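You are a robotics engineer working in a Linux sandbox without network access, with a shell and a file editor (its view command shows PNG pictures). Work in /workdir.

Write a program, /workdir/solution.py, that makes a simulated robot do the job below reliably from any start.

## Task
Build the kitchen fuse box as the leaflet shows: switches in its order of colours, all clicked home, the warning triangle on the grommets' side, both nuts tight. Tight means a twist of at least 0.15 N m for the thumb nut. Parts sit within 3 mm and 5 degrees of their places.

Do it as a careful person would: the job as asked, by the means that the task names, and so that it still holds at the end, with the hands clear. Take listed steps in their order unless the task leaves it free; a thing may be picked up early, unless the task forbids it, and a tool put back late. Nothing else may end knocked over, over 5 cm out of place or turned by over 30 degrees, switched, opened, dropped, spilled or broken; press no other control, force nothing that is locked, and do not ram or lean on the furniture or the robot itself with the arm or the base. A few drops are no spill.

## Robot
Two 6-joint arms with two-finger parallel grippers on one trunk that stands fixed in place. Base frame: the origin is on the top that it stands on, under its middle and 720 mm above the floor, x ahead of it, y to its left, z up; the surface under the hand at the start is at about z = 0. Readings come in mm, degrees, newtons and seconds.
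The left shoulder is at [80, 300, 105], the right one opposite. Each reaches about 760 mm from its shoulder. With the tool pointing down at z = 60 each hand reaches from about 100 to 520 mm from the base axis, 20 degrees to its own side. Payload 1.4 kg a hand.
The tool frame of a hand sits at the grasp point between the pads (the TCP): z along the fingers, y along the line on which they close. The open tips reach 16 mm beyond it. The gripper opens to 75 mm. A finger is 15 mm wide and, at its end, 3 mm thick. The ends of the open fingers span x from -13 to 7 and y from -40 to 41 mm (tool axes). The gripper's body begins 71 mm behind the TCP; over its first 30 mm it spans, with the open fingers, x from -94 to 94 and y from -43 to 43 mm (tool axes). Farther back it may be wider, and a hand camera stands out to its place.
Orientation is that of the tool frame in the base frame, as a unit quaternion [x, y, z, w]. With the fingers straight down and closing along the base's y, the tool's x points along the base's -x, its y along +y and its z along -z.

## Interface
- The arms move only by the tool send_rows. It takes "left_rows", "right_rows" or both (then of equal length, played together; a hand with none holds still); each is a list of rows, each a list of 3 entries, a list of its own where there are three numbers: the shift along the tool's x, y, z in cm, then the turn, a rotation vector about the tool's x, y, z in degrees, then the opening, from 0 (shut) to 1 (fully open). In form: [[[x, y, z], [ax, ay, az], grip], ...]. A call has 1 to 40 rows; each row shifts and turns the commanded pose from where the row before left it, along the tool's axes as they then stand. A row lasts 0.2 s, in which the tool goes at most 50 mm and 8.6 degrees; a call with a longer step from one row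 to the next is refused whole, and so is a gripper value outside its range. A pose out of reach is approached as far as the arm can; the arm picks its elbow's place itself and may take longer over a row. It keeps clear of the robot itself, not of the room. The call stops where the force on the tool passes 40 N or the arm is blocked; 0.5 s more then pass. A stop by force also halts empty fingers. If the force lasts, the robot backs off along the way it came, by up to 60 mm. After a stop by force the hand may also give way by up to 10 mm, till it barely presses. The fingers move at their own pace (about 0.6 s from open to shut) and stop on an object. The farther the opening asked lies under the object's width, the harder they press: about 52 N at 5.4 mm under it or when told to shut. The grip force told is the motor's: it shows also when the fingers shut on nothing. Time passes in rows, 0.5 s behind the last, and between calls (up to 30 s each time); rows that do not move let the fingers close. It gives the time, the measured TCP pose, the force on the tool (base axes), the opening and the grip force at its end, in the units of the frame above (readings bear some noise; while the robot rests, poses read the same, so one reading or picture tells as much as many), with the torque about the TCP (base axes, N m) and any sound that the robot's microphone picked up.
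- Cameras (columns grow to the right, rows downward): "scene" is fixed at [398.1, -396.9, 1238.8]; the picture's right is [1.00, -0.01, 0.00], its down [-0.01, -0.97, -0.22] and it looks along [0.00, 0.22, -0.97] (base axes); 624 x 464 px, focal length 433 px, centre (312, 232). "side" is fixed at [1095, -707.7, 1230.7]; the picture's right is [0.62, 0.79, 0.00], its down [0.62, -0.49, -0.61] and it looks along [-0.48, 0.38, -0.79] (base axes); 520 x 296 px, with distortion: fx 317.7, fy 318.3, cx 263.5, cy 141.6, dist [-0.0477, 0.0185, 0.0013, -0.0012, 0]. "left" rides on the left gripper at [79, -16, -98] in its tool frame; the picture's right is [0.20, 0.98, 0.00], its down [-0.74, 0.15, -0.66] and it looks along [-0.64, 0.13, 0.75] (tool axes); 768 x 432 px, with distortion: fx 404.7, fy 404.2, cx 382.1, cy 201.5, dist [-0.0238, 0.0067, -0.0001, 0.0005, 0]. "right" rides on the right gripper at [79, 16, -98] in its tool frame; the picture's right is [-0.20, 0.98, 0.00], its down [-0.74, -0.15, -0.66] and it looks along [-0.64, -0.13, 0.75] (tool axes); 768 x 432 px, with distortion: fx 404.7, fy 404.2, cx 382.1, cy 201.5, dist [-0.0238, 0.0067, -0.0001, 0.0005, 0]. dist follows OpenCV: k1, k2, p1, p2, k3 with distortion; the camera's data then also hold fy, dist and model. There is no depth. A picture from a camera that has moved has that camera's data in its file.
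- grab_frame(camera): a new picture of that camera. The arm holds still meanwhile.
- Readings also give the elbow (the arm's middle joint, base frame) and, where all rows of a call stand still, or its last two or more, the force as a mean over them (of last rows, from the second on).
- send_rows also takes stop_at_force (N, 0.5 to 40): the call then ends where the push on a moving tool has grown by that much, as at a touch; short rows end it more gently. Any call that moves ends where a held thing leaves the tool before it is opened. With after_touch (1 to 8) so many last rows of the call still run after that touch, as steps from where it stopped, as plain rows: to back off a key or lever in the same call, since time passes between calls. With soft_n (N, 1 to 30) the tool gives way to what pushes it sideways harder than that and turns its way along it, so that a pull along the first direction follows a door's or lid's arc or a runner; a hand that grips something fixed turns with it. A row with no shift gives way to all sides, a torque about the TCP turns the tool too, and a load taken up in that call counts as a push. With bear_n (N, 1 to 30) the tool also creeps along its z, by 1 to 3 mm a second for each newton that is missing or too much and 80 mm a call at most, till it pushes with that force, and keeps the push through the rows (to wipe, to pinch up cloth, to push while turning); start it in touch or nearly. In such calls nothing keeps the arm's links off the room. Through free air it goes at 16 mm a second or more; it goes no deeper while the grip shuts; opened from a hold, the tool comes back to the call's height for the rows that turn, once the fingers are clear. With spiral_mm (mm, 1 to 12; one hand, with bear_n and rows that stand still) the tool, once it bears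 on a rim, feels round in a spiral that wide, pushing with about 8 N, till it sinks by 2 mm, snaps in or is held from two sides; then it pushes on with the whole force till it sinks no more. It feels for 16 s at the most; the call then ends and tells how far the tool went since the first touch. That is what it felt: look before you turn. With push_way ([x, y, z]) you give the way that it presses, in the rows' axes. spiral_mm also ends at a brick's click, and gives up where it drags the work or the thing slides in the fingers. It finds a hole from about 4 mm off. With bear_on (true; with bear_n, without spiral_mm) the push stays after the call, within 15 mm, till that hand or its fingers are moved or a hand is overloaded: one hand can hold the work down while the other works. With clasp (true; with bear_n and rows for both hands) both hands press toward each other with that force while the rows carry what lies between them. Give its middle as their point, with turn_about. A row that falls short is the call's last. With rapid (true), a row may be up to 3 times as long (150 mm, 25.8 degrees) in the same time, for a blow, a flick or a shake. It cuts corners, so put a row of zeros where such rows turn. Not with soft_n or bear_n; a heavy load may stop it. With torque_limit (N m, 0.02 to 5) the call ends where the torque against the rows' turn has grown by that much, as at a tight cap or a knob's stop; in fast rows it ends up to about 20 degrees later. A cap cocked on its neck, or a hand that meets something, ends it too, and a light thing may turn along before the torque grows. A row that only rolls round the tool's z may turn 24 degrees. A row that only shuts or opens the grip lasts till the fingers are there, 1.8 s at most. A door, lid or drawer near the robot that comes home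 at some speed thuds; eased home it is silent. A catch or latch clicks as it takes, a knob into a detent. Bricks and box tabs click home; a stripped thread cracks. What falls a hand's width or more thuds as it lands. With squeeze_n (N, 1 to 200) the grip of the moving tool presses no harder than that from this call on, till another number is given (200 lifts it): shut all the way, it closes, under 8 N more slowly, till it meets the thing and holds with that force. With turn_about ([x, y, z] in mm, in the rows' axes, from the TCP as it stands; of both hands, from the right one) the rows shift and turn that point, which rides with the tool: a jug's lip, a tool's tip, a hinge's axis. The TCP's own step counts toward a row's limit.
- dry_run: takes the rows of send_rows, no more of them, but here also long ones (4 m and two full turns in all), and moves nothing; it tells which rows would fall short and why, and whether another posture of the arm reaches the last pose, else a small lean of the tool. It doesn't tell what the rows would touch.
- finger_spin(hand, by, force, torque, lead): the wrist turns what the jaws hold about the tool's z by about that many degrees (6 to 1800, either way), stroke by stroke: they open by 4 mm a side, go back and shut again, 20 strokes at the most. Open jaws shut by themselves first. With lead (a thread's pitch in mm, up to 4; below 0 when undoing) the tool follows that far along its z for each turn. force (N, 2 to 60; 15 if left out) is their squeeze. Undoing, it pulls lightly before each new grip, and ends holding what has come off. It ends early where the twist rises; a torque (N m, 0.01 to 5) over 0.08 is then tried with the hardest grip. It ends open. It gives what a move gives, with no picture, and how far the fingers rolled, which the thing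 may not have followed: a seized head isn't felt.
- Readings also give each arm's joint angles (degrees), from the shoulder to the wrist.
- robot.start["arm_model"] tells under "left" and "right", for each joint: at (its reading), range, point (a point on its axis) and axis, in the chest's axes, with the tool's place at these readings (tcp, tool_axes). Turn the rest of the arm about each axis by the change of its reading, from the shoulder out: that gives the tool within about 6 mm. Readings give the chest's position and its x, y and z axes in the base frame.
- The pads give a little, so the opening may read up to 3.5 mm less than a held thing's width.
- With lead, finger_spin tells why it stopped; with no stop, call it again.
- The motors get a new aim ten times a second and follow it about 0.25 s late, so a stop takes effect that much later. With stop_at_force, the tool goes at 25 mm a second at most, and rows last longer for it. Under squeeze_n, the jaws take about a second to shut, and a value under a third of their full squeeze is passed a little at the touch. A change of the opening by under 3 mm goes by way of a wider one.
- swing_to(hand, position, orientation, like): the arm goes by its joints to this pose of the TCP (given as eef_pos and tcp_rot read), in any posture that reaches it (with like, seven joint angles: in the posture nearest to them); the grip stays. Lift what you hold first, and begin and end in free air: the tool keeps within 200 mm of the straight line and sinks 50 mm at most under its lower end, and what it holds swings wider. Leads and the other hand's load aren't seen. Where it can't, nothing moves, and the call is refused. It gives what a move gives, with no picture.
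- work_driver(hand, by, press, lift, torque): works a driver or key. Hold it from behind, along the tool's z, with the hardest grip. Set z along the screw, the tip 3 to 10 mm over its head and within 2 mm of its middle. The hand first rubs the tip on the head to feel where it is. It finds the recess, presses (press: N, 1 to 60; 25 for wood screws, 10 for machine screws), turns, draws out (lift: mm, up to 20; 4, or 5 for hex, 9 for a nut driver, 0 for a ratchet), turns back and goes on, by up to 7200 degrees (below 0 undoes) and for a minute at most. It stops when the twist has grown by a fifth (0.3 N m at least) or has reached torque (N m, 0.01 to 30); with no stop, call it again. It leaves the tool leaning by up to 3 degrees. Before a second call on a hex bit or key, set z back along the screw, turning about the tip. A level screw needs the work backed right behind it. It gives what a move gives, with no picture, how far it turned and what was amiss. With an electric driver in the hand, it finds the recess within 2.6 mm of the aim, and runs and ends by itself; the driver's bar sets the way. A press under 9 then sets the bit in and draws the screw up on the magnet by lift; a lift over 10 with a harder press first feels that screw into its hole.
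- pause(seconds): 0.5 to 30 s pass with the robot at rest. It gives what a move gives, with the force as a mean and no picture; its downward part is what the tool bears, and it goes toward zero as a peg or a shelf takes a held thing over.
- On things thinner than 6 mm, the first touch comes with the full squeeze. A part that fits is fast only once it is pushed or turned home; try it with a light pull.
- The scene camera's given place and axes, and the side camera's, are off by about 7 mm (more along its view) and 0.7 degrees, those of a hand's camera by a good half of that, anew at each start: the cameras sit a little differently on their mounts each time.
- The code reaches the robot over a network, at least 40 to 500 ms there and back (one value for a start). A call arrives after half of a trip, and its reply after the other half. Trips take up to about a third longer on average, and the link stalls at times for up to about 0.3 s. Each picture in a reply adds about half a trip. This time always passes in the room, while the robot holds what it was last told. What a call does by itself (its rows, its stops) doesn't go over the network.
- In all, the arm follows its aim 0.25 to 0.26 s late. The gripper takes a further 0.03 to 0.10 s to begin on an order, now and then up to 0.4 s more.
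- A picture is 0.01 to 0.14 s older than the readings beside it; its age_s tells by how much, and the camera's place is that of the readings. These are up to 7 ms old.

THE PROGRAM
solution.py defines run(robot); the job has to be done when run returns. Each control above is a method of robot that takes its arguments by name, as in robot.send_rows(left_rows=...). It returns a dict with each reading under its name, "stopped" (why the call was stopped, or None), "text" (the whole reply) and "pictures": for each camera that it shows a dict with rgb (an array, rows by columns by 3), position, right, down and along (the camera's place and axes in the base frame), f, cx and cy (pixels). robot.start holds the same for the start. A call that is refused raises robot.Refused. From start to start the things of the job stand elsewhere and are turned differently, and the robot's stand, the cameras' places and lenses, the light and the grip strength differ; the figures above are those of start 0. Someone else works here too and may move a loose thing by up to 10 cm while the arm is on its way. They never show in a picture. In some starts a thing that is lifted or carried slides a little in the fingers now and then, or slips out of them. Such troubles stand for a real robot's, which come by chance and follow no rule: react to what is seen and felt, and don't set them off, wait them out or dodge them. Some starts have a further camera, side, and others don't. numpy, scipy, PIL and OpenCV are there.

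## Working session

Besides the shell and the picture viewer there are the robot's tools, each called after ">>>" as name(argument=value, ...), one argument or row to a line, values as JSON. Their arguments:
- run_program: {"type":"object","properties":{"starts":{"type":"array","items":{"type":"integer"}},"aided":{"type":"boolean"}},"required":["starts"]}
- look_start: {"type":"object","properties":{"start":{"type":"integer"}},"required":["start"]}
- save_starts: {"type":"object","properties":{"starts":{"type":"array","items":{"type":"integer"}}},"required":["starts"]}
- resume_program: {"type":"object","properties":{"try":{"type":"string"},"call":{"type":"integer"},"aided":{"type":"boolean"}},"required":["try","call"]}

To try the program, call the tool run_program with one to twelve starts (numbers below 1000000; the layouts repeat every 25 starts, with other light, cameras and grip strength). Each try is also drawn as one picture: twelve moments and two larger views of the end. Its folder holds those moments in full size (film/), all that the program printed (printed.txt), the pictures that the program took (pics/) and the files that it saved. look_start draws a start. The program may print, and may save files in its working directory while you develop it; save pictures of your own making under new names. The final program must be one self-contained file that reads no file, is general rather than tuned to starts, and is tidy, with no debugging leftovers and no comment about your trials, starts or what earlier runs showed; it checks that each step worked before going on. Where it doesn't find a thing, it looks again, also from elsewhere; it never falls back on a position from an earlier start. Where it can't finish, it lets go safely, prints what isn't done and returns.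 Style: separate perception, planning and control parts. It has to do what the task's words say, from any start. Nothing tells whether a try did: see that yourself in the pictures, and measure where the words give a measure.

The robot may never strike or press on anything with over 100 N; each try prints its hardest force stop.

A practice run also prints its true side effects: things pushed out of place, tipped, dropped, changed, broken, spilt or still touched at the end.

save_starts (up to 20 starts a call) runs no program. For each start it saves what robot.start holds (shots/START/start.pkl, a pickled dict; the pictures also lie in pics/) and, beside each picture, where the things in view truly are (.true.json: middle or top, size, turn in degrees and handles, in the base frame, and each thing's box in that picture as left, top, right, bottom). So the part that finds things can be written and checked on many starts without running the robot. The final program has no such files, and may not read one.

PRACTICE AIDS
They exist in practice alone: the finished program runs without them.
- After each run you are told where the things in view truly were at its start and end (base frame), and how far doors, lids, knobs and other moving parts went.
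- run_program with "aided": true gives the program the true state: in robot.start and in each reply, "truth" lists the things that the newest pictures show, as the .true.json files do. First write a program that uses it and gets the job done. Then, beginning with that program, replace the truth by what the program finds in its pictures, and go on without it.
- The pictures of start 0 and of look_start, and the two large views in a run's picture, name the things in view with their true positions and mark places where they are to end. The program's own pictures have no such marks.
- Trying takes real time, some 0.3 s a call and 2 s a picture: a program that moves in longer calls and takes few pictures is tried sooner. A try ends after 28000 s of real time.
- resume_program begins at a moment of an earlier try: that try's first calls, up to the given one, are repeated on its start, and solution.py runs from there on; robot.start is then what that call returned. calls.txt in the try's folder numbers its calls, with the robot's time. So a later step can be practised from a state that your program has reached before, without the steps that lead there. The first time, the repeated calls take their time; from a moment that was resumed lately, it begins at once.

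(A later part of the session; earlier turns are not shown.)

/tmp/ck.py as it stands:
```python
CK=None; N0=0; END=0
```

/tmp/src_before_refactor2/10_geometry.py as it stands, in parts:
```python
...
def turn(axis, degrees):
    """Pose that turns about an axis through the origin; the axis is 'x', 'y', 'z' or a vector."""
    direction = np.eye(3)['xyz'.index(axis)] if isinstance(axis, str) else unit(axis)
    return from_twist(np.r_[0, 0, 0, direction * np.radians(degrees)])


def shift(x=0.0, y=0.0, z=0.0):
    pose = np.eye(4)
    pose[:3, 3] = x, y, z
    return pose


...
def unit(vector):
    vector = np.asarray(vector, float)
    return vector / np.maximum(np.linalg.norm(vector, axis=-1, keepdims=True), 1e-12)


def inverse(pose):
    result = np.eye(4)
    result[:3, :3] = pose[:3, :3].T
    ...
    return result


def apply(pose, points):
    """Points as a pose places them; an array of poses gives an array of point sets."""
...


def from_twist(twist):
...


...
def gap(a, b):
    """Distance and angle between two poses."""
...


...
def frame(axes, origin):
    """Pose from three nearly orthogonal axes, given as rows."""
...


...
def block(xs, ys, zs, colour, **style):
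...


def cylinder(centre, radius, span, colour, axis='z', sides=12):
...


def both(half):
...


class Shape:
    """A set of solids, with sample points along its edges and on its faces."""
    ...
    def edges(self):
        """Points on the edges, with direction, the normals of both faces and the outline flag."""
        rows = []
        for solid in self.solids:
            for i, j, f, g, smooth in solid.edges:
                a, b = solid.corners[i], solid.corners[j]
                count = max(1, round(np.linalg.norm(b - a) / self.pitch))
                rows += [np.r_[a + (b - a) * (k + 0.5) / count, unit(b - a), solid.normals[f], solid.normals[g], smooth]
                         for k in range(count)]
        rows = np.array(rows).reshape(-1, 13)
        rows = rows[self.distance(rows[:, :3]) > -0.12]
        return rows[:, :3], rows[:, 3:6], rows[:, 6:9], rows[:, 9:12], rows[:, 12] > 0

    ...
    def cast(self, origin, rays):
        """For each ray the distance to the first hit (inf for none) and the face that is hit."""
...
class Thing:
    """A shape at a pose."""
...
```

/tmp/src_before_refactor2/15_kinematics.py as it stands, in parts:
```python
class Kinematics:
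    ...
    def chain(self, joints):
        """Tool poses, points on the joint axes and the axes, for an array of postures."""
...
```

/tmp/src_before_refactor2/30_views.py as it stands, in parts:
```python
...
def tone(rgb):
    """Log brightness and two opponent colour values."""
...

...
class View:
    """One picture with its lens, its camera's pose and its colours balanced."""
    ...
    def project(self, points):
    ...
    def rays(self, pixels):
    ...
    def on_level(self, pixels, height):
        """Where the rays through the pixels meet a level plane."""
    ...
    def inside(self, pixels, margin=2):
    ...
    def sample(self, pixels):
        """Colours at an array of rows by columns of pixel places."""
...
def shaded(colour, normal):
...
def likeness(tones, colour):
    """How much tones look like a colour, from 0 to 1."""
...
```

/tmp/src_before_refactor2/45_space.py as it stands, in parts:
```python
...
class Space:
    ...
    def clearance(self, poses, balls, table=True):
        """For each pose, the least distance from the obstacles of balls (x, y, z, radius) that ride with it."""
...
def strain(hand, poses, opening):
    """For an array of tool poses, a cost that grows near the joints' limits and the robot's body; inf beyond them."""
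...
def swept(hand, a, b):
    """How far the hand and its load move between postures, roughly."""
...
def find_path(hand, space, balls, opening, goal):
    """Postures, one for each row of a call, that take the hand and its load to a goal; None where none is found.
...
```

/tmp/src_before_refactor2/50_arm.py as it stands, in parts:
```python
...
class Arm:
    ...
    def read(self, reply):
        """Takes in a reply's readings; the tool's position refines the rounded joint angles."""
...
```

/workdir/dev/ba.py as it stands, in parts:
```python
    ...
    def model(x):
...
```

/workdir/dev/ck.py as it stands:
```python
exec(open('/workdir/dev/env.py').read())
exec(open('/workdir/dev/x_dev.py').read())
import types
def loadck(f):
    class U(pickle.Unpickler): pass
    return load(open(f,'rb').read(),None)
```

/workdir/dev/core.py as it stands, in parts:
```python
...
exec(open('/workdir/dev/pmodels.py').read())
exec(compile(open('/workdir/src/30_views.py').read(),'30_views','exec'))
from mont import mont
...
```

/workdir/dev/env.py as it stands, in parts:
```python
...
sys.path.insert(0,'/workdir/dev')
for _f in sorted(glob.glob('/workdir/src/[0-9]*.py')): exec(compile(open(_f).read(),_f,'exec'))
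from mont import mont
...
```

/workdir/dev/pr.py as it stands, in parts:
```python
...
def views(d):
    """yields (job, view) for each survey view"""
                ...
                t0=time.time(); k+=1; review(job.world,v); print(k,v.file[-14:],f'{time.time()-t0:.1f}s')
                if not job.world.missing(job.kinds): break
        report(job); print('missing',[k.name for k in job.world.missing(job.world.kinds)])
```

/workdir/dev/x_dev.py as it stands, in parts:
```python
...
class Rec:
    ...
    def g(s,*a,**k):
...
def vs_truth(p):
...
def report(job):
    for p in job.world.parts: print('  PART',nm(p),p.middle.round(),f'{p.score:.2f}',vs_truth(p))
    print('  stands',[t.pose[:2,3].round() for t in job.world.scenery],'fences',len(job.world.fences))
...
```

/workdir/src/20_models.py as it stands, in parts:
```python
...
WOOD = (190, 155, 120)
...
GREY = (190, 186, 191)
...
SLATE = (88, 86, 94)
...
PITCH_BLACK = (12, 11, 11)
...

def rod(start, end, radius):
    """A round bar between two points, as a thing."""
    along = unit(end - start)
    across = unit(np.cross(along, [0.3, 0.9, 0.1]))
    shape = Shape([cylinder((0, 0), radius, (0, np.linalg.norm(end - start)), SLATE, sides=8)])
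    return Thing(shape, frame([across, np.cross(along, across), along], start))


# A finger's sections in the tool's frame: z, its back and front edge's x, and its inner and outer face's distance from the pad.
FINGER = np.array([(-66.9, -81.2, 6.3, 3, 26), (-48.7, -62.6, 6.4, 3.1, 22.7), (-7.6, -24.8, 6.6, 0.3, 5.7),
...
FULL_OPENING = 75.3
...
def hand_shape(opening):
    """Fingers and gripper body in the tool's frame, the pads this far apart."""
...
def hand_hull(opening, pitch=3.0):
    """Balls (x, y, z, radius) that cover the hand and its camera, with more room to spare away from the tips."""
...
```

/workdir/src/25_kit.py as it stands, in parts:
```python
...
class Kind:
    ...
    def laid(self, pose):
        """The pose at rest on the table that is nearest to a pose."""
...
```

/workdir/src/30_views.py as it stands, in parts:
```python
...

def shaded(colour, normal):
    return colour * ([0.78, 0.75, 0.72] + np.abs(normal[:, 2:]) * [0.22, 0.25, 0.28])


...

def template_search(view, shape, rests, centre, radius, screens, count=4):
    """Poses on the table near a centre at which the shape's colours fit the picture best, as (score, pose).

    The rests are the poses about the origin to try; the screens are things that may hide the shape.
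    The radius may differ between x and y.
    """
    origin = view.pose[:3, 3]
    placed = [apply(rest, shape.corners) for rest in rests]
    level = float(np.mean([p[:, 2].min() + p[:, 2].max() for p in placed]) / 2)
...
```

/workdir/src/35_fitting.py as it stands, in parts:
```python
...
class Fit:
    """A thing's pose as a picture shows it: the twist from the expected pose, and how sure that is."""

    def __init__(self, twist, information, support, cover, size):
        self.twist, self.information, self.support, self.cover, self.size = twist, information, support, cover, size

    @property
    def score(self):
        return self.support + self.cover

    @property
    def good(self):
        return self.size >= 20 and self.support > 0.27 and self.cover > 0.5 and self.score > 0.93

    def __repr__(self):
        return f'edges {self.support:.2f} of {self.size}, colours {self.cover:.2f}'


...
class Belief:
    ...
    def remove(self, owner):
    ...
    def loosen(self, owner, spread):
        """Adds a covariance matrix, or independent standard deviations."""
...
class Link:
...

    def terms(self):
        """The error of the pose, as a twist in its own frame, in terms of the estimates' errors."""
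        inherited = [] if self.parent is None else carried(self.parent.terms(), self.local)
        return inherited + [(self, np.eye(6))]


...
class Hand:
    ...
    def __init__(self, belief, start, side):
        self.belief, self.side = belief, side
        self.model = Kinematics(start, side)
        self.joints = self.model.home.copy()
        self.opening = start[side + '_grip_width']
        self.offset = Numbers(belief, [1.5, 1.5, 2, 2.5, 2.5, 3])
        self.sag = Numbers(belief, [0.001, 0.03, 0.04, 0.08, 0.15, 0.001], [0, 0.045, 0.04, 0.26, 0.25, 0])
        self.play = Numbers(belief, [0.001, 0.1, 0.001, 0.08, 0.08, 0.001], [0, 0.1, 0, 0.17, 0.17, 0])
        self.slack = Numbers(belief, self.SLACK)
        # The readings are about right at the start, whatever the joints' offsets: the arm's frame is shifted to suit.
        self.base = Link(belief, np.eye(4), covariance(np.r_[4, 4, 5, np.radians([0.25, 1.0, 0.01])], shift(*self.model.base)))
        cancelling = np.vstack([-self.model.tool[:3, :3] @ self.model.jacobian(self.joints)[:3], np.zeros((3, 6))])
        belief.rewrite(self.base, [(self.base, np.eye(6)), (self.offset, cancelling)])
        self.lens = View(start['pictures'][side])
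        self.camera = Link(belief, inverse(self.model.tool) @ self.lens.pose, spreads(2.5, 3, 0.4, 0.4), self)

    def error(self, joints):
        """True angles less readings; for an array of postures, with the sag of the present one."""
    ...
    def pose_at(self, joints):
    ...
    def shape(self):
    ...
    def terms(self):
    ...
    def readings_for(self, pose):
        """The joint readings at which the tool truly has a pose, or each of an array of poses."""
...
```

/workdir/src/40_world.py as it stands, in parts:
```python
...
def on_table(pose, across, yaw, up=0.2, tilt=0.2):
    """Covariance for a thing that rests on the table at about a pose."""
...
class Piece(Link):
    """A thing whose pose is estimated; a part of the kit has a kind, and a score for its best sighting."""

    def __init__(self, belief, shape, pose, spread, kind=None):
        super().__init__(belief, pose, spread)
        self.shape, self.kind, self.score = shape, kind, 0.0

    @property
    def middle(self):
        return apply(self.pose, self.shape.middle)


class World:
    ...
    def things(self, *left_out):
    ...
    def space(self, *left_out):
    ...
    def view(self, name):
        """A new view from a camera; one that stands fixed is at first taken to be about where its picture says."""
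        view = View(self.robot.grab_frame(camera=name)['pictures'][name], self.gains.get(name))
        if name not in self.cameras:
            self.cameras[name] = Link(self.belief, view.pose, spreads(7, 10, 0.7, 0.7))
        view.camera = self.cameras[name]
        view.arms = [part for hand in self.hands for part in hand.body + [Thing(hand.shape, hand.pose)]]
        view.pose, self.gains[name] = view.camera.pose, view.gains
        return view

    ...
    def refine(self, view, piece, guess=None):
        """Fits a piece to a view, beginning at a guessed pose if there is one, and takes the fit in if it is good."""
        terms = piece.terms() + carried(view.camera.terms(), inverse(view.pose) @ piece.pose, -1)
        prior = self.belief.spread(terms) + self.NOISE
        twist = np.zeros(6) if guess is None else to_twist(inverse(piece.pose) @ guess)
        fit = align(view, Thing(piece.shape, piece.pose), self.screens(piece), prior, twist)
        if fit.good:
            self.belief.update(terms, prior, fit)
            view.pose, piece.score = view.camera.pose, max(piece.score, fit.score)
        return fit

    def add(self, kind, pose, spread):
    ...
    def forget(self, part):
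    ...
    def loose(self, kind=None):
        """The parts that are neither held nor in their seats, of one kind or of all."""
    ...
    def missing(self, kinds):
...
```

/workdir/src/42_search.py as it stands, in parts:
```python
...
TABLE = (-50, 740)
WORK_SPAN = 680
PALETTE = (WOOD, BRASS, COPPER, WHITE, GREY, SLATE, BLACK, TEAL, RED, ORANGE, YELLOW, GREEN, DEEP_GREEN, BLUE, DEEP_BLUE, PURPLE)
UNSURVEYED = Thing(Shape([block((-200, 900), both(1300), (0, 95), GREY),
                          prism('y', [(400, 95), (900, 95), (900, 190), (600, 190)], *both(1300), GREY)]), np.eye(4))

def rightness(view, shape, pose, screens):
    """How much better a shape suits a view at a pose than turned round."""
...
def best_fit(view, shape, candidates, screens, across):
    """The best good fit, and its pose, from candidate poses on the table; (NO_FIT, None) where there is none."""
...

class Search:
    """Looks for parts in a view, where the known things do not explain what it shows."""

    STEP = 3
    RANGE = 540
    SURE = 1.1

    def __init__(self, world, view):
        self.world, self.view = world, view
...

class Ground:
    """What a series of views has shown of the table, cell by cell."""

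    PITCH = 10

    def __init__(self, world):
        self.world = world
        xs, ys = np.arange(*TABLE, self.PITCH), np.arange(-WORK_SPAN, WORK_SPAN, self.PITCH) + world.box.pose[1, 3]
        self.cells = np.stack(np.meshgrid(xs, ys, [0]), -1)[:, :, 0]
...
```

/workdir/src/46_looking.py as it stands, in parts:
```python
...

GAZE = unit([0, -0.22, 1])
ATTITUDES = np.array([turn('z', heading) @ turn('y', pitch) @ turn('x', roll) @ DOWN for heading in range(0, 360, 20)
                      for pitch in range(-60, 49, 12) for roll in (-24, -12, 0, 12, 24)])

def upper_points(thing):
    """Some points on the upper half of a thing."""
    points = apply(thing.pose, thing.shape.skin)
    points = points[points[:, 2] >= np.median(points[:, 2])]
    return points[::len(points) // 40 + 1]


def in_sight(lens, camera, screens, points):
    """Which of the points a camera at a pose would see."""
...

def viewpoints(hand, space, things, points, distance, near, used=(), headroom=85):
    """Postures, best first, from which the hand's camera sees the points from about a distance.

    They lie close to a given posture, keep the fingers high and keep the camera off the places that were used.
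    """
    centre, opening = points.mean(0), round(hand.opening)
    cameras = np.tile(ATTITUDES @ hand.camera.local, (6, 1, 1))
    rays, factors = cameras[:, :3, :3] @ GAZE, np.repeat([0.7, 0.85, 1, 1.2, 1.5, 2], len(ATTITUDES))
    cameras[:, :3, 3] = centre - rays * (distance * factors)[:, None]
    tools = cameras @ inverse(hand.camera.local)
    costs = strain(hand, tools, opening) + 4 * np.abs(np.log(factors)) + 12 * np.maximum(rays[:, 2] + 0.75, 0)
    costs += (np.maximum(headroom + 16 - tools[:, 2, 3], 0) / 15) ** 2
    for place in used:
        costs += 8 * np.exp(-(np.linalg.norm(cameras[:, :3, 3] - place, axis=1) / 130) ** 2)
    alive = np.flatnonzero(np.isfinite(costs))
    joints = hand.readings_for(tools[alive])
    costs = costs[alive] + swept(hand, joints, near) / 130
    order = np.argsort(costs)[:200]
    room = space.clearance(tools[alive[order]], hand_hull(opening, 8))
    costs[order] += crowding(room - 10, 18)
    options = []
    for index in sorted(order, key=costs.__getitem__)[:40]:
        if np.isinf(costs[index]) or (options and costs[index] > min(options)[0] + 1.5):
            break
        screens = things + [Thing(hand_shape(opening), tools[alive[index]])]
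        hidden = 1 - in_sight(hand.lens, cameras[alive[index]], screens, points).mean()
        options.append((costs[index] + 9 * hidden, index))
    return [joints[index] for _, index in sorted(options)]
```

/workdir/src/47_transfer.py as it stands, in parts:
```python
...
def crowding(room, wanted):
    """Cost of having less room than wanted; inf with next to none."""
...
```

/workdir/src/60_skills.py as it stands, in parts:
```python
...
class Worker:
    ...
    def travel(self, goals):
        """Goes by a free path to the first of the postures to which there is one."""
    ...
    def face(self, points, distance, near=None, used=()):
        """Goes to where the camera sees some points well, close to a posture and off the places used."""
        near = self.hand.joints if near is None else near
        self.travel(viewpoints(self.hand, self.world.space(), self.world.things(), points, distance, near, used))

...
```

```bash
cd /workdir; export OMP_NUM_THREADS=1 OPENBLAS_NUM_THREADS=1; python3 - <<'E'
def sub(f,a,b,n=1):
    s=open('/workdir/src/'+f).read(); assert s.count(a)>=1,(f,a); open('/workdir/src/'+f,'w').write(s.replace(a,b) if n==0 else s.replace(a,b,n))
def cut(f,a,b,new):
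    s=open('/workdir/src/'+f).read(); i=s.index(a); j=s.index(b,i) if b else len(s); open('/workdir/src/'+f,'w').write(s[:i]+new+s[j:])
cut('30_views.py','def template_search(',None,'''def painted(shape, labels, eye, places, size):
    """A picture of a shape's solids, each with its label, where its corners show at the places; -1 elsewhere.

    The eye's place in the shape's frame tells which solids lie in front.
    """
    canvas = np.full(size[::-1], -1, np.int16)
    corners = np.split(np.rint(places * 8).astype(np.int32), np.cumsum([len(solid.corners) for solid in shape.solids])[:-1])
    apart = np.maximum(np.maximum(shape.bounds[:, 0] - eye, eye - shape.bounds[:, 1]), 0)
    for index in np.argsort(-(apart @ [1e-3, 1e-3, 1])):
        cv2.fillConvexPoly(canvas, cv2.convexHull(corners[index]), int(labels[index]), shift=3)
    return canvas


def template_search(view, shape, rests, centre, radius, screens, count=4):
    """Poses on the table near a centre at which the shape's colours fit the picture best, as (score, pose).

    The rests are the poses about the origin to try; the screens are things that may hide the shape.
    The radius may differ between x and y.
    """
    origin = view.pose[:3, 3]
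    poses = shift(*centre) @ np.array(rests)
    corners = apply(poses, shape.corners)
    level = float(corners[..., 2].min() + corners[..., 2].max()) / 2
    pitch = max(shape.radius / 22, np.linalg.norm(np.r_[centre, level] - origin) / view.focal[0])
    shadows = origin[:2] + (corners - origin)[..., :2] * (level - origin[2]) / np.minimum(corners[..., 2:] - origin[2], -20) - centre
    shadows = np.clip(shadows, *both(3 * shape.radius)) / pitch
    lows, highs = np.floor(shadows.min(1)).astype(int) - 4, np.ceil(shadows.max(1)).astype(int) + 5
    span = (np.ones(2) * radius / pitch).astype(int) + 1
    first, last = lows.min(0) - span, highs.max(0) + span
    ground = np.stack(np.meshgrid(*(middle + pitch * np.arange(*ends) for middle, *ends in zip(centre, first, last)), [level]), -1)[:, :, 0]
    pixels = view.project(ground)
    tones = tone(view.sample(pixels))
    depth, _, _, owner = cast(screens, origin, unit(ground[::2, ::2] - origin).reshape(-1, 3))
    hidden = ((owner >= 0) & (depth < np.linalg.norm(ground[::2, ::2] - origin, axis=2).ravel())).reshape(ground[::2, ::2].shape[:2])
    hidden = hidden.repeat(2, 0).repeat(2, 1)[:ground.shape[0], :ground.shape[1]]
    shown = view.inside(pixels) & ~hidden & ((ground - origin) @ view.pose[:3, 2] > 20)
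    colours, labels = np.unique([solid.colour for solid in shape.solids], axis=0, return_inverse=True)
    wood = likeness(tones, WOOD)
    maps = [np.where(shown, like / (like + wood + 0.03), 0.3).astype(np.float32) for like in (likeness(tones, colour) for colour in colours)]
    results = []
    for pose, shadow, low, high in zip(poses, shadows, lows, highs):
        label = painted(shape, labels, apply(inverse(pose), origin), shadow - low, high - low)
        areas = np.bincount(label[label >= 0], minlength=len(colours))
        body = (label >= 0).astype(np.uint8)
        ring = (cv2.dilate(body, np.ones((7, 7))) - body).astype(np.float32)
        shares = np.sqrt(areas) / np.sqrt(areas).sum()
        window = tuple(slice(start, end) for start, end in zip(low - span - first, high + span - first))[::-1]
        score = 0
        for index in np.flatnonzero(areas):
            mask = ((label == index) * shares[index] / areas[index]).astype(np.float32)
            if index == areas.argmax():
                mask -= 0.4 * ring / ring.sum()
            score = score + cv2.matchTemplate(maps[index][window], mask, cv2.TM_CCORR)
        row, column = np.unravel_index(score.argmax(), score.shape)
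        results.append((float(score.max()), shift(*((column, row) - span) * pitch) @ pose))
    best = []
    for score, pose in sorted(results, key=lambda result: -result[0]):
        if len(best) < count and all(gap(pose, other)[0] > shape.radius / 4 or gap(pose, other)[1] > 16 for _, other in best):
            best.append((score, pose))
    return best
''')
sub('10_geometry.py','''                rows += [np.r_[a + (b - a) * (k + 0.5) / count, unit(b - a), solid.normals[f], solid.normals[g], smooth]
                         for k in range(count)]
        rows = np.array(rows).reshape(-1, 13)
''','''                shared = np.concatenate([unit(b - a), solid.normals[f], solid.normals[g], [smooth]])
                rows.append(np.hstack([a + (b - a) * (np.arange(count)[:, None] + 0.5) / count, np.tile(shared, (count, 1))]))
        rows = np.vstack(rows)
''')
sub('10_geometry.py','''    return from_twist(np.r_[0, 0, 0, direction * np.radians(degrees)])''','''    return from_twist([0, 0, 0, *direction * np.radians(degrees)])''')
sub('40_world.py','''a part of the kit has a kind, and a score for its best sighting."""''','''a part of the kit has a kind, and is proven once two searches agree on it."""''')
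sub('40_world.py','''        self.shape, self.kind, self.score = shape, kind, 0.0
''','''        self.shape, self.kind, self.score, self.found_from, self.proven = shape, kind, 0.0, None, False
''')
sub('40_world.py','''            view.pose, piece.score = view.camera.pose, max(piece.score, fit.score)
''','''            view.pose = view.camera.pose
''')
cut('42_search.py','class Search:','class Ground:','''class Sighting:
    """A kind of part that fits a view at a pose, where its key colour shows at a pixel."""

    def __init__(self, kind, seed, fit, pose):
        self.kind, self.seed, self.score, self.pose = kind, seed, fit.score, pose
        self.shape = kind.shape

    def agrees(self, part):
        turned = min(gap(self.pose @ twin, part.pose)[1] for twin in self.kind.twins)
        return part.kind is self.kind and turned < 12 and np.linalg.norm(apply(self.pose, self.shape.middle) - part.middle) < 14

    def clashes(self, thing):
        return any(b.shape.distance(apply(inverse(b.pose) @ a.pose, a.shape.skin)).min() < -4 for a, b in ((self, thing), (thing, self)))


def shown_share(view, thing, screens):
    return in_sight(view, view.pose, screens, upper_points(thing)).mean()


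class Search:
    """Looks for parts in a view, where the known things do not explain what it shows.

    Parts that are not proven yet have to be found anew, in competition with all that looks alike.
    """

    STEP = 3
    RANGE = 520
    LIKELY = 1.12

    def __init__(self, world, view):
        self.world, self.view = world, view
        self.doubted = [part for part in world.loose() if not part.proven and np.linalg.norm(part.found_from - view.pose[:3, 3]) > 40
                        and np.linalg.norm(part.middle - view.pose[:3, 3]) < self.RANGE and shown_share(view, part, world.screens(part)) > 0.6]
        self.wanted = world.missing(world.kinds) + [part.kind for part in self.doubted]

    def _survey_colours(self):
        view, size = self.view, self.view.size // self.STEP
        self.pixels = (np.stack(np.meshgrid(np.arange(size[0]), np.arange(size[1])), -1) + 0.5) * self.STEP - 0.5
        self.rays = view.rays(self.pixels)
        tones = tone(cv2.resize(view.rgb, tuple(size), interpolation=cv2.INTER_AREA))
        self.likes = {colour: likeness(tones, colour) for colour in PALETTE + (PITCH_BLACK,)}
        self.best = np.max([self.likes[colour] for colour in PALETTE], 0)
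        ground = view.on_level(self.pixels, 20).reshape(size[1], size[0], 3)
        distance = np.linalg.norm(ground - view.pose[:3, 3], axis=2)
        self.areas = (self.STEP * distance / view.focal[0]) ** 2
        self.open = (distance < self.RANGE + 60) & (np.abs(ground[..., 1] - self.world.box.pose[1, 3]) < WORK_SPAN)
        self.open &= (ground[..., 0] > TABLE[0]) & (ground[..., 0] < TABLE[1] + 40)
        self._explain(self.world.things(*self.doubted) + view.arms)

    def _explain(self, things):
        covered = cast(things, self.view.pose[:3, 3], self.rays)[3].reshape(self.open.shape) >= 0
        self.open &= cv2.dilate(covered.astype(np.uint8), np.ones((3, 3))) == 0

    def _seeds(self, kind):
        """The middles of the unexplained patches that have the kind's key colour and a likely size, largest first."""
        like = self.likes[kind.key]
        count, labels = cv2.connectedComponents((self.open & (like > 0.45) & (like > 0.7 * self.best)).astype(np.uint8))
        areas = np.bincount(labels.ravel(), self.areas.ravel())
        likely = [label for label in range(1, count) if 0.12 < areas[label] / kind.key_area < 5]
        return [self.pixels[labels == label].mean(0) for label in sorted(likely, key=lambda label: -areas[label])[:4]]

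    def _sighting(self, kind, seed):
        screens, found = self.world.screens(*self.doubted), []
        for rest in kind.rests:
            anchor = apply(rest, kind.key_point)
            yaws = range(0, 360 // len(kind.twins) if rest is kind.rests[0] else 360, 12)
            found += template_search(self.view, kind.shape, [turn('z', yaw) @ shift(*-anchor[:2]) @ rest for yaw in yaws],
                                     self.view.on_level(seed, anchor[2])[0, :2], 24, screens, 2)
        found.sort(key=lambda result: -result[0])
        candidates = [pose for score, pose in found[:3] if score > max(0.3, 0.75 * found[0][0])]
        fit, pose = best_fit(self.view, kind.shape, candidates, screens, 4)
        sighting = Sighting(kind, seed, fit, pose)
        return sighting if fit.score > self.LIKELY and shown_share(self.view, sighting, screens) > 0.5 else None

    def _sightings(self, rivals):
        """Sightings of the wanted kinds among some rivals, and of the other rivals at the same places; the best first."""
        found = []
        for kind in sorted(rivals, key=lambda kind: kind not in self.wanted):
            for seed in self._seeds(kind):
                near = [other for other in found if np.linalg.norm(other.seed - seed) < 9000 / np.linalg.norm(other.pose[:3, 3] - self.view.pose[:3, 3])]
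                if (near or kind in self.wanted) and not any(other.kind is kind and other.score > 1.45 for other in near):
                    found += filter(None, [self._sighting(kind, seed)])
        return sorted(found, key=lambda sighting: -sighting.score)

    def _adopt(self, sighting):
        """Proves the part that a sighting agrees with, or else puts it in the place of less likely ones."""
        world, kind = self.world, sighting.kind
        if any(sighting.clashes(thing) for thing in world.things(*self.doubted)):
            return
        for part in [part for part in self.doubted if sighting.agrees(part)]:
            part.proven, part.score = True, max(part.score, sighting.score)
            self.doubted.remove(part)
            return self._explain([part])
        losers = [part for part in self.doubted if sighting.clashes(part)]
        if not world.missing([kind]) and not any(part.kind is kind for part in losers):
            weakest = min(world.loose(kind), key=lambda part: part.score + 0.15 * part.proven, default=None)
            if weakest is None or weakest.score + 0.15 * weakest.proven > sighting.score:
                return
            losers.append(weakest)
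        for part in losers:
            world.forget(part)
        self.doubted = [part for part in self.doubted if part not in losers]
        part = world.add(kind, kind.laid(sighting.pose), on_table(kind.laid(sighting.pose), 10, 8))
        if not world.refine(self.view, part, sighting.pose).good:
            return world.forget(part)
        part.score, part.found_from = sighting.score, self.view.pose[:3, 3]
        self._explain([part])
        if kind.holder and part.pose[2, 2] > 0.9 and world.missing([kind.holder]):
            world.add(kind.holder, kind.holder.laid(part.pose), on_table(kind.holder.laid(part.pose), 3, 3)).proven = True

    def run(self):
        if self.wanted:
            self._survey_colours()
        for family in ('bright', 'dark', 'pale'):
            if any(kind.family == family for kind in self.wanted):
                for sighting in self._sightings([kind for kind in self.world.kinds if kind.family == family]):
                    self._adopt(sighting)


def review(world, view):
    """Checks the loose parts in a view, forgets those that are gone and looks for missing ones; gives those confirmed."""
    confirmed = []
    for part in sorted(world.loose(), key=lambda part: np.linalg.norm(part.middle - view.pose[:3, 3])):
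        share = shown_share(view, part, world.screens(part))
        if share < 0.2 or np.linalg.norm(part.middle - view.pose[:3, 3]) > Search.RANGE:
            continue
        fit = world.refine(view, part)
        if not fit.good and share > 0.5:
            world.belief.loosen(part, on_table(part.pose, 4, 5))
            fit = world.refine(view, part)
        if fit.good and rightness(view, part.shape, part.pose, world.screens(part)) > -0.15:
            confirmed.append(part)
        elif share > 0.5 and (fit.good or fit.size >= 30 and fit.cover < 0.45):
            world.forget(part)
    Search(world, view).run()
    return confirmed


''')
s=open('/workdir/src/46_looking.py').read(); i=s.index('def upper_points'); j=s.index('def viewpoints'); blk=s[i:j]
open('/workdir/src/46_looking.py','w').write(s[:i]+s[j:])
sub('30_views.py','def shaded(',blk+'def shaded(')
s=open('/workdir/dev/x_dev.py').read().replace("f'{p.score:.2f}',vs_truth(p))","f'{p.score:.2f}',p.proven,vs_truth(p))"); open('/workdir/dev/x_dev.py','w').write(s)
s=open('/workdir/dev/pr.py').read().replace("if not job.world.missing(job.kinds): break","if not job.world.missing(job.kinds) and all(p.proven for p in job.world.parts): break"); open('/workdir/dev/pr.py','w').write(s)
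E
time python3 dev/pr.py runs/026_start0 | cut -c1-150
```

```text
    [34 t=0] ADD orange breaker [348.  46.  40.] [0. 0. 1.] est-true [-1.2 -2.1 -1.3] yaw -0.6 tilt 0
    [34 t=0] ADD purple breaker [353.  97.  40.] [0. 0. 1.] est-true [-1.6 -2.1 -1.2] yaw -0.2 tilt 0
    [34 t=0] ADD blue breaker [297. -13.  40.] [0. 0. 1.] est-true [-1.3 -1.5 -1.2] yaw -0.5 tilt 0
    [34 t=0] ADD green breaker [396. 147.  40.] [0. 0. 1.] est-true [-0.9 -1.6 -1.3] yaw -0.0 tilt 0
    [34 t=0] ADD yellow breaker [394. 275.   9.] [1. 0. 0.] est-true [ 33.3  62.3 -32.3] yaw -1.8 tilt 0
    [34 t=0] ADD surge protector base [607. 189.   9.] [-1.  0.  0.] est-true [158.2 -42.7 -20.3] yaw -18.1 tilt 0
    [34 t=0] ADD clear window [660. 179.   6.] [0. 0. 1.] est-true [272.2 746.5  -2.5] yaw 44.6 tilt 0
1 /045_right.png 11.0s
    [39 t=0] fit surge protector base edges 0.14 of 183, colours 0.47 [-0.81  0.08  0.3  -0.2  -0.1   0.12] BAD est-true [158.  -42.  -20.3] yaw 81.9 
    [39 t=0] fit surge protector base edges 0.21 of 179, colours 0.57 [-0.47  0.12  6.81  6.82 -0.11  0.08] BAD est-true [158.  -42.  -20.3] yaw 81.9 
    [39 t=0] fit clear window edges 0.24 of 198, colours 0.47 [-1.53  0.15 -0.48  0.02  0.18  0.36] BAD est-true [262.9 742.9  -2.5] yaw 44.7 tilt 0
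    [39 t=0] fit clear window edges 0.24 of 196, colours 0.46 [-1.78  0.96 -0.24  0.02  0.1   1.19] BAD est-true [262.9 742.9  -2.5] yaw 44.7 tilt 0
    [39 t=0] ADD surge cartridge [235. 176.  12.] [0. 0. 1.] est-true [-2.4 -2.6  0.1] yaw -0.3 tilt 0
    [39 t=0] FORGET orange breaker [347.  45.  40.] 1.55
    [39 t=0] FORGET purple breaker [353.  97.  40.] 1.47
    [39 t=0] ADD purple breaker [365.  63.   9.] [-1.  0.  0.] est-true [  9.7 -36.  -32.3] yaw 11.5 tilt 0
    [39 t=0] FORGET surge protector base [607. 190.   9.] 1.35
    [39 t=0] ADD surge protector base [448. 229.  28.] [0. 0. 1.] est-true [-0.8 -2.9 -0.5] yaw -0.0 tilt 0
2 s/052_left.png 5.5s
    [42 t=0] fit yellow breaker edges 0.04 of 90, colours 0.06 [ 0.    0.   -0.31 -0.04 -0.    0.01] BAD est-true [ 41.2  79.1 -32.3] yaw -14.1 tilt 0
    [42 t=0] fit clear window edges 0.22 of 298, colours 0.49 [-1.    6.02 -0.33  0.07  0.14 -1.95] BAD est-true [263.5 742.6  -2.5] yaw 44.7 tilt 0
    [42 t=0] fit clear window edges 0.23 of 300, colours 0.49 [-0.99  6.21 -0.27  0.07  0.18 -2.08] BAD est-true [263.5 742.6  -2.5] yaw 44.7 tilt 0
    [42 t=0] ADD red main switch [588. 156.  40.] [0. 0. 1.] est-true [-0.8 -2.6 -1.2] yaw 0.6 tilt 0
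3 s/056_left.png 7.0s
    [45 t=0] fit yellow breaker edges 0.04 of 101, colours 0.03 [-0.48 -0.94 -0.72  0.19 -0.13  0.13] BAD est-true [ 41.2  79.2 -32.3] yaw -14.3 tilt 
    [45 t=0] fit yellow breaker edges 0.10 of 104, colours 0.03 [ 0.04 -5.31 -4.62 -4.83 -0.    0.01] BAD est-true [ 41.2  79.2 -32.3] yaw -14.3 tilt 
    [45 t=0] FORGET yellow breaker [402. 292.   9.] 1.27
    [45 t=0] fit purple breaker edges 0.18 of 122, colours 0.90 [-0.09 -0.12 -0.17  0.   -0.05  0.01] BAD est-true [  7.3 -34.1 -32.3] yaw 85.4 tilt 0
    [45 t=0] fit clear window edges 0.18 of 234, colours 0.15 [ 1.53  5.23 -0.03 -0.06 -0.07  4.09] BAD est-true [263.4 742.7  -2.5] yaw 44.8 tilt 0
    [45 t=0] fit clear window edges 0.18 of 234, colours 0.15 [ 1.57  5.23  0.   -0.09 -0.07  4.51] BAD est-true [263.4 742.7  -2.5] yaw 44.8 tilt 0
    [45 t=0] FORGET clear window [651. 175.   6.] 1.18
    [45 t=0] ADD yellow breaker [359. 211.  40.] [0. 0. 1.] est-true [-1.9 -2.4 -1.2] yaw -0.4 tilt 0
    [45 t=0] ADD green earth bar [525. 285.  11.] [0. 0. 1.] est-true [-1.2 -2.5 -0.8] yaw 1.0 tilt 0
    [45 t=0] ADD busbar comb [ 97. 126.   5.] [0. 1. 0.] est-true [ 0.5 -0.9 -0.2] yaw -1.0 tilt 90
4 s/059_left.png 5.3s
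    [48 t=0] fit purple breaker edges 0.23 of 42, colours 0.67 [ 0.03 -0.4   0.53 -0.62  0.03  0.17] BAD est-true [  3.5 -36.5 -32.3] yaw -39.5 tilt 0
    [48 t=0] ADD cable grommet [795.  94.   6.] [0. 1. 0.] est-true [617.2 342.1  -3.5] yaw 9.1 tilt 0
5 s/063_left.png 2.2s
    [51 t=0] fit purple breaker edges 0.22 of 55, colours 0.71 [ 0.02  0.27  0.54 -0.14 -0.04  0.1 ] BAD est-true [  3.4 -36.7 -32.3] yaw -38.8 tilt 0
    [51 t=0] ADD cable grommet [789. 153.   6.] [0. 1. 0.] est-true [611.  400.7  -3.5] yaw -76.5 tilt 0
    [51 t=0] FORGET cable grommet [795.  96.   6.] 1.30
    [51 t=0] ADD cable grommet [786.  45.  10.] [0. 0. 1.] est-true [608.4 293.    0.2] yaw -76.9 tilt 0
    [51 t=0] ADD thumb nut [786.  42.   9.] [0. 0. 1.] 
    [51 t=0] fit thumb nut edges 0.78 of 17, colours 0.92 [ 0.02 -4.8   0.02  0.01 -0.   -1.97] BAD 
    [51 t=0] FORGET thumb nut [786.  42.   9.] 0.00
6 s/066_left.png 2.1s
    [56 t=0] ADD fuse box cover [ 624. -470.   34.] [0. 0. 1.] est-true [ 0.9 -0.9 -0.3] yaw 0.1 tilt 0
7 /073_right.png 1.7s
8 /076_right.png 2.5s
    [62 t=0] ADD blue neutral bar [ 305. -387.   11.] [0. 0. 1.] est-true [ 0.3  0.2 -0.8] yaw 0.5 tilt 0
    [62 t=0] ADD clear window [ 389. -568.    6.] [0. 0. 1.] est-true [ 0.5  0.1 -2.5] yaw -0.0 tilt 0
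9 /080_right.png 2.3s
    [66 t=0] ADD thumb nut [ 179. -440.    9.] [0. 0. 1.] 
    [66 t=0] ADD thumb nut [ 188. -523.    9.] [0. 0. 1.] 
10 /085_right.png 1.7s
11 /086_right.png 0.8s
12 /088_right.png 0.9s
13 s/091_left.png 0.2s
14 s/092_left.png 0.1s
15 s/096_left.png 2.3s
    [78 t=0] fit purple breaker edges 0.17 of 120, colours 0.84 [-0.03  0.05  0.23  0.12  0.01  0.01] BAD est-true [  3.3 -37.8 -32.3] yaw -34.5 tilt 
16 s/100_left.png 3.1s
    [81 t=0] fit purple breaker edges 0.10 of 200, colours 0.73 [ 0.03 -0.02  0.19  0.07 -0.02  0.03] BAD est-true [ 14.7 -32.6 -32.4] yaw 17.1 tilt 0
    [81 t=0] fit purple breaker edges 0.16 of 189, colours 0.73 [-0.05  8.   -1.03 -9.63  0.01  0.05] BAD est-true [ 14.7 -32.6 -32.4] yaw 17.1 tilt 0
17 s/103_left.png 1.7s
    [84 t=0] fit purple breaker edges 0.22 of 194, colours 0.75 [-0.11  7.67  2.69 -8.34 -0.14  0.07] BAD est-true [ 14.7 -32.7 -32.4] yaw 17.0 tilt 0
    [84 t=0] fit purple breaker edges 0.23 of 184, colours 0.77 [  0.07   6.02  -1.86 -13.5    0.08  -0.08] BAD est-true [ 14.7 -32.7 -32.4] yaw 17.0 
18 s/106_left.png 1.8s
    [87 t=0] fit purple breaker edges 0.31 of 118, colours 0.52 [  0.06 -12.28   3.84  -1.15  -0.     0.23] BAD est-true [ 14.6 -32.8 -32.4] yaw 19.7 
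    [87 t=0] fit purple breaker edges 0.31 of 118, colours 0.53 [  0.04 -12.53   3.6   -1.27  -0.05   0.25] BAD est-true [ 14.6 -32.8 -32.4] yaw 19.7 
19 s/110_left.png 1.3s
20 s/113_left.png 0.9s
    [93 t=0] fit cable grommet edges 0.25 of 126, colours 0.94 [ 0.48  0.06 -0.2  -0.02 -0.18  0.02] BAD est-true [609.4 401.4  -3.6] yaw -75.9 tilt 0
    [93 t=0] fit cable grommet edges 0.26 of 126, colours 0.94 [ 1.19  0.02 -0.17 -0.    1.15  0.02] BAD est-true [609.4 401.4  -3.6] yaw -75.9 tilt 0
21 s/117_left.png 1.4s
    [96 t=0] fit cable grommet edges 0.27 of 126, colours 0.94 [-0.66 -0.01 -0.16  0.01 -1.09  0.01] BAD est-true [609.4 401.3  -3.6] yaw -76.0 tilt 0
    [96 t=0] fit cable grommet edges 0.26 of 126, colours 0.94 [-0.63 -0.01 -0.14  0.01 -1.21  0.02] BAD est-true [609.4 401.3  -3.6] yaw -76.0 tilt 0
22 s/120_left.png 1.4s
23 s/124_left.png 1.9s
24 s/127_left.png 2.0s
25 s/131_left.png 2.6s
26 s/132_left.png 2.3s
27 s/133_left.png 2.3s
28 s/135_left.png 2.1s
29 s/136_left.png 2.3s
30 /139_right.png 0.1s
31 /140_right.png 0.1s
32 /141_right.png 0.1s
33 /145_right.png 0.1s
34 /148_right.png 0.4s
35 /151_right.png 0.6s
36 /154_right.png 1.3s
  PART blue breaker [297. -17.  40.] 1.47 False est-true [-1.3 -5.  -0.5] yaw -0.1 tilt 0
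  PART green breaker [395. 145.  40.] 1.56 True est-true [-1.7 -3.9 -1.1] yaw 0.8 tilt 0
  PART surge cartridge [234. 174.  12.] 1.69 True est-true [-2.6 -5.1 -0. ] yaw 0.1 tilt 0
  PART purple breaker [370.  66.   9.] 1.31 True est-true [ 14.7 -32.9 -32.4] yaw 22.7 tilt 0
  PART surge protector base [447. 228.  28.] 1.69 True est-true [-1.9 -4.  -0.5] yaw -0.3 tilt 0
  PART red main switch [588. 156.  40.] 1.56 True est-true [-1.5 -3.4 -1. ] yaw 0.4 tilt 0
  PART yellow breaker [359. 209.  40.] 1.51 True est-true [-2.2 -3.8 -1.4] yaw -0.1 tilt 0
  PART green earth bar [524. 284.  11.] 1.30 True est-true [-2.3 -3.2 -1.1] yaw 0.4 tilt 0
  PART busbar comb [ 95. 122.   5.] 1.25 True est-true [-1.7 -5.  -0.4] yaw 0.5 tilt 90
  PART cable grommet [787. 153.   6.] 1.41 True est-true [609.2 400.7  -3.6] yaw -77.4 tilt 0
  PART cable grommet [785.  47.  10.] 1.38 False est-true [606.5 294.7   0.1] yaw -76.6 tilt 0
  PART fuse box cover [ 625. -467.   34.] 1.45 True est-true [ 1.5  2.3 -0.4] yaw 0.5 tilt 0
  PART blue neutral bar [ 306. -388.   11.] 1.25 False est-true [ 1.5 -0.7 -0.9] yaw 0.2 tilt 0
  PART clear window [ 391. -568.    7.] 1.92 False est-true [ 3.3 -0.4 -2.3] yaw 0.1 tilt 0
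  PART thumb nut [ 179. -438.    9.] 1.70 False 
  PART thumb nut [ 188. -521.    9.] 1.44 False 
  stands [array([ 463., -133.])] fences 0
missing ['black leakage switch', 'orange breaker', 'comb holder']
real	1m28.591s
user	1m27.147s
sys	0m1.075s
```

```bash
cd /workdir; export OMP_NUM_THREADS=1 OPENBLAS_NUM_THREADS=1; cat > /tmp/t.py <<'E'
__name__='x'
exec(open('/workdir/dev/pr.py').read())
for job,v in views('runs/026_start0'):
    if hasattr(v,'file') and '131' in v.file: break
w=job.world; w.fences=[UNSURVEYED]; h=w.hands[0]; print(h.joints)
for tg in [(-12,385),(76,434),(173,340),(0,119),(46,464),(655,561),(300,0),(200,300),(400,500),(100,-100),(450,150)]:
    pts=np.array([[*tg,15.]])+np.random.default_rng(0).normal(size=(30,3))*[40,40,0]
    t0=time.time(); g=viewpoints(h,w.space(),w.things(),pts,320,h.joints); t1=time.time()
    out=''
    for j in g[:3]:
        cam=h.pose_at(j)@h.camera.local; d=pts.mean(0)-cam[:3,3]
        p=find_path(h,w.space(),hand_hull(75,6),75,j)
        out+=f' | {j.round()} dist {np.linalg.norm(d):.0f} ang {np.degrees(np.arccos(-unit(d)[2])):.0f} path {None if p is None else len(p)}'
    print(tg,len(g),f'{t1-t0:.1f} {time.time()-t1:.1f}',out)
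E
python3 /tmp/t.py
```

```text
[ 20.72   7.79 101.95  77.53 139.97 -87.29]
(-12, 385) 0 0.0 0.0 
(76, 434) 0 0.0 0.0 
(173, 340) 0 0.0 0.0 
(0, 119) 24 0.1 0.2  | [ 98. -42. 125.  81.  83.  22.] dist 273 ang 41 path 18 | [115. -42. 126.  80.  93.  57.] dist 273 ang 41 path 22 | [117. -36. 122.  82.  94.  20.] dist 273 ang 41 path 18
(46, 464) 8 0.0 0.2  | [-93. -56. 131.  81.  91.  91.] dist 272 ang 33 path 27 | [-68. -41. 125.  84. 105.  93.] dist 272 ang 40 path 27 | [-100.  -36.  121.   84.   86.   64.] dist 272 ang 29 path 23
(655, 561) 3 0.0 0.2  | [ -0.  37.  55.  63. 139. -99.] dist 382 ang 31 path 9 | [  -8.   38.   43.   72.  125. -101.] dist 382 ang 27 path 11 | [-17.  37.  40.  79. 104. -34.] dist 384 ang 50 path 11
(300, 0) 40 0.1 0.2  | [ 58. -15. 109.  65. 102. -60.] dist 321 ang 41 path 9 | [ 38.  -2.  95.  74.  81. -76.] dist 321 ang 44 path 11 | [  35.  -17.   99.   75.   85. -100.] dist 385 ang 40 path 10
(200, 300) 0 0.0 0.0 
(400, 500) 40 0.1 0.2  | [  9.   7. 103.  73. 141. -72.] dist 320 ang 25 path 5 | [  7.   2. 106.  68. 140. -91.] dist 320 ang 21 path 5 | [   7.   -1.  111.   63.  140. -108.] dist 320 ang 20 path 5
(100, -100) 27 0.1 0.2  | [  73.  -11.  106.   62.   84. -101.] dist 321 ang 41 path 13 | [ 80. -18. 100.  75.  95. -77.] dist 385 ang 41 path 13 | [  64.  -11.   95.   75.   80. -110.] dist 385 ang 40 path 13
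(450, 150) 40 0.1 0.2  | [ 32.  -4. 100.  66. 107. -46.] dist 321 ang 40 path 8 | [ 21.  -8. 105.  61.  96. -76.] dist 321 ang 41 path 8 | [  10.   -5.  102.   62.   83. -105.] dist 321 ang 41 path 9
```

```bash
cd /workdir; export OMP_NUM_THREADS=1 OPENBLAS_NUM_THREADS=1; cat > dev/ed.py <<'E'
def _p(f): return f if f.startswith('/') else '/workdir/'+f if '/' in f else '/workdir/src/'+f
def sub(f,a,b,n=1):
    s=open(_p(f)).read(); assert s.count(a)>=1,(f,a); open(_p(f),'w').write(s.replace(a,b) if n==0 else s.replace(a,b,n))
def cut(f,a,b,new):
    s=open(_p(f)).read(); i=s.index(a); j=s.index(b,i+1) if b else len(s); open(_p(f),'w').write(s[:i]+new+s[j:])
E
python3 - <<'E'
exec(open('/workdir/dev/ed.py').read())
sub('46_looking.py','GAZE = unit([0, -0.22, 1])','GAZES = unit([[0, -0.22, 1], [-0.5, -0.2, 1], [0.5, -0.2, 1]])')
cut('46_looking.py','    centre, opening = points.mean(0)',None,'''    attitude, gaze, factors = (a.ravel() for a in np.meshgrid(range(len(ATTITUDES)), range(len(GAZES)), [0.7, 0.85, 1, 1.2, 1.5, 2]))
    cameras = (ATTITUDES @ hand.camera.local)[attitude]
    rays = np.einsum('nij,nj->ni', cameras[:, :3, :3], GAZES[gaze])
    cameras[:, :3, 3] = points.mean(0) - rays * (distance * factors)[:, None]
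    tools = cameras @ inverse(hand.camera.local)
    costs = strain(hand, tools, opening) + 4 * np.abs(np.log(factors)) + 1.5 * (gaze > 0) + 5 * (1 + rays[:, 2]) + 9 * np.maximum(rays[:, 2] + 0.75, 0)
    costs += (np.maximum(headroom + 16 - tools[:, 2, 3], 0) / 15) ** 2
    for place in used:
        costs += 8 * np.exp(-(np.linalg.norm(cameras[:, :3, 3] - place, axis=1) / 130) ** 2)
    alive = np.flatnonzero(np.isfinite(costs))
    joints = hand.readings_for(tools[alive])
    costs = costs[alive] + swept(hand, joints, near) / 130
    order = np.argsort(costs)[:500]
    costs[order] += crowding(space.clearance(tools[alive[order]], hand_hull(opening, 8)) - 10, 18)
    options = []
    for index in sorted(order, key=costs.__getitem__)[:50]:
        if np.isinf(costs[index]) or (options and costs[index] > min(options)[0] + 1.5):
            break
        screens = things + [Thing(hand_shape(opening), tools[alive[index]])] + hand.links(joints[index])
        hidden = 1 - in_sight(hand.lens, cameras[alive[index]], screens, points).mean()
        options.append((costs[index] + 9 * hidden, index))
    return [joints[index] for _, index in sorted(options)]
''')
sub('46_looking.py','def viewpoints(hand, space, things, points, distance, near, used=(), headroom=85):','def viewpoints(hand, opening, space, things, points, distance, near, used=(), headroom=85):')
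cut('35_fitting.py','''    @property
    def body(self):''','    def terms(self):','''    def links(self, joints):
        """Rough shapes of the upper arm and the forearm in a posture."""
        points = apply(self.base.pose, self.model.chain(joints + self.error(joints))[1])
        return [Thing(shape, along(*points[index:index + 2])) for index, shape in enumerate(self.link_shapes, 1)]

    @property
    def body(self):
        """Rough shapes of the whole arm."""
        elbow, camera, palm = self.model.chain(self.joints)[1][3], self.camera.pose[:3, 3], apply(self.pose, [-44, 0, -110])
        wrist = [rod(apply(self.base.pose, elbow), palm, 60), rod(palm, camera + 0.2 * (camera - palm), 28)]
        return self.links(self.joints) + wrist + [Thing(self.shape, self.pose)]

''')
sub('35_fitting.py','''        self.lens = View(''','''        self.link_shapes = [rod(*self.model.points[index:index + 2], 55).shape for index in (1, 2)]
        self.lens = View(''')
sub('35_fitting.py',"elbow, camera, palm = self.model.chain(self.joints)[1][3]","joint, camera, palm = self.model.chain(self.joints + self.error(self.joints))[1][3]")
sub('35_fitting.py',"apply(self.base.pose, elbow)","apply(self.base.pose, joint)")
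sub('40_world.py',"hand.body + [Thing(hand.shape, hand.pose)]]","hand.body]")
cut('20_models.py','def rod(','# A finger','''def along(start, end):
    """A pose at one point whose z points to another."""
    way = unit(end - start)
    across = unit(np.cross(way, [0.3, 0.9, 0.1]))
    return frame([across, np.cross(way, across), way], start)


def rod(start, end, radius):
    """A round bar between two points, as a thing."""
    return Thing(Shape([cylinder((0, 0), radius, (0, np.linalg.norm(end - start)), SLATE, sides=8)]), along(start, end))


''')
sub('42_search.py',"block((-200, 900), both(1300), (0, 95), GREY)","block((-200, 900), both(1300), (0, 85), GREY)")
sub('42_search.py',"[(400, 95), (900, 95), (900, 190), (600, 190)]","[(400, 85), (900, 85), (900, 190), (600, 190)]")
sub('60_skills.py',"self.travel(viewpoints(self.hand, self.world.space()","self.travel(viewpoints(self.hand, round(self.arm.grip * FULL_OPENING), self.world.space()")
sub('/tmp/t.py',"viewpoints(h,","viewpoints(h,6,")
sub('/tmp/t.py',"hand_hull(75,6),75","hand_hull(6,6),6")
E
python3 /tmp/t.py
```

```text
[ 20.72   7.79 101.95  77.53 139.97 -87.29]
(-12, 385) 50 0.2 0.2  | [-64. -40. 128.  81. 117. -85.] dist 272 ang 13 path 15 | [-54. -33. 129.  82. 116. -91.] dist 272 ang 22 path 14 | [-68. -24. 124.  80. 117. -84.] dist 272 ang 22 path 15
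(76, 434) 50 0.2 0.2  | [ -37.  -48.  119.   81.  111. -104.] dist 320 ang 8 path 11 | [-18. -14. 124.  79. 127. -71.] dist 272 ang 20 path 9 | [ -3. -26. 132.  80. 128. -78.] dist 272 ang 20 path 8
(173, 340) 50 0.2 0.2  | [ 19. -11. 116.  80. 115. -76.] dist 272 ang 22 path 6 | [ -11.  -41.  115.   80.   94. -110.] dist 320 ang 20 path 9 | [ 25. -27. 123.  78. 117. -76.] dist 272 ang 13 path 7
(0, 119) 50 0.2 0.3  | [ 37. -19. 119.  78.  49.  69.] dist 319 ang 18 path 25 | [ 97. -30. 111.  78. 101. -61.] dist 321 ang 32 path 14 | [ 21. -35. 127.  81.  50.  76.] dist 319 ang 18 path 24
(46, 464) 50 0.2 0.3  | [-24. -34. 122.  82. 129. -87.] dist 320 ang 10 path 10 | [-15. -29. 123.  83. 128. -93.] dist 320 ang 20 path 9 | [-29. -16. 115.  82. 128. -85.] dist 320 ang 20 path 10
(655, 561) 4 0.1 0.3  | [ -0.  37.  55.  63. 139. -99.] dist 382 ang 31 path 9 | [  -8.   38.   43.   72.  125. -101.] dist 382 ang 27 path 11 | [  -5.   17.   90.   58.  138. -108.] dist 383 ang 39 path 7
(300, 0) 50 0.2 0.2  | [ 58. -15. 109.  65. 102. -60.] dist 321 ang 41 path 9 | [ 52.   3.  87.  80.  95. -65.] dist 321 ang 33 path 10 | [ 38.  -2.  95.  74.  81. -76.] dist 321 ang 44 path 11
(200, 300) 50 0.2 0.3  | [ 10. -35. 113.  78. 102. -91.] dist 320 ang 20 path 8 | [ 32. -16. 117.  77. 118. -68.] dist 273 ang 13 path 6 | [ 10. -18. 104.  82. 103. -89.] dist 320 ang 22 path 7
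(400, 500) 34 0.2 0.3  | [   7.   -1.  111.   63.  140. -108.] dist 320 ang 20 path 5 | [  9.   7. 103.  73. 141. -72.] dist 320 ang 25 path 5 | [  7.   2. 106.  68. 140. -91.] dist 320 ang 21 path 5
(100, -100) 50 0.2 0.2  | [ 80. -18. 100.  75.  95. -77.] dist 385 ang 41 path 13 | [74.  5. 86. 79. 77. -2.] dist 321 ang 40 path 15 | [ 83. -16.  98.  73.  98. -97.] dist 385 ang 33 path 13
(450, 150) 50 0.3 0.2  | [ 45.   6.  92.  74. 124. -59.] dist 321 ang 28 path 7 | [ 34.  -3.  99.  66. 111. -68.] dist 321 ang 33 path 7 | [  10.   -5.  102.   62.   83. -105.] dist 321 ang 41 path 9
```

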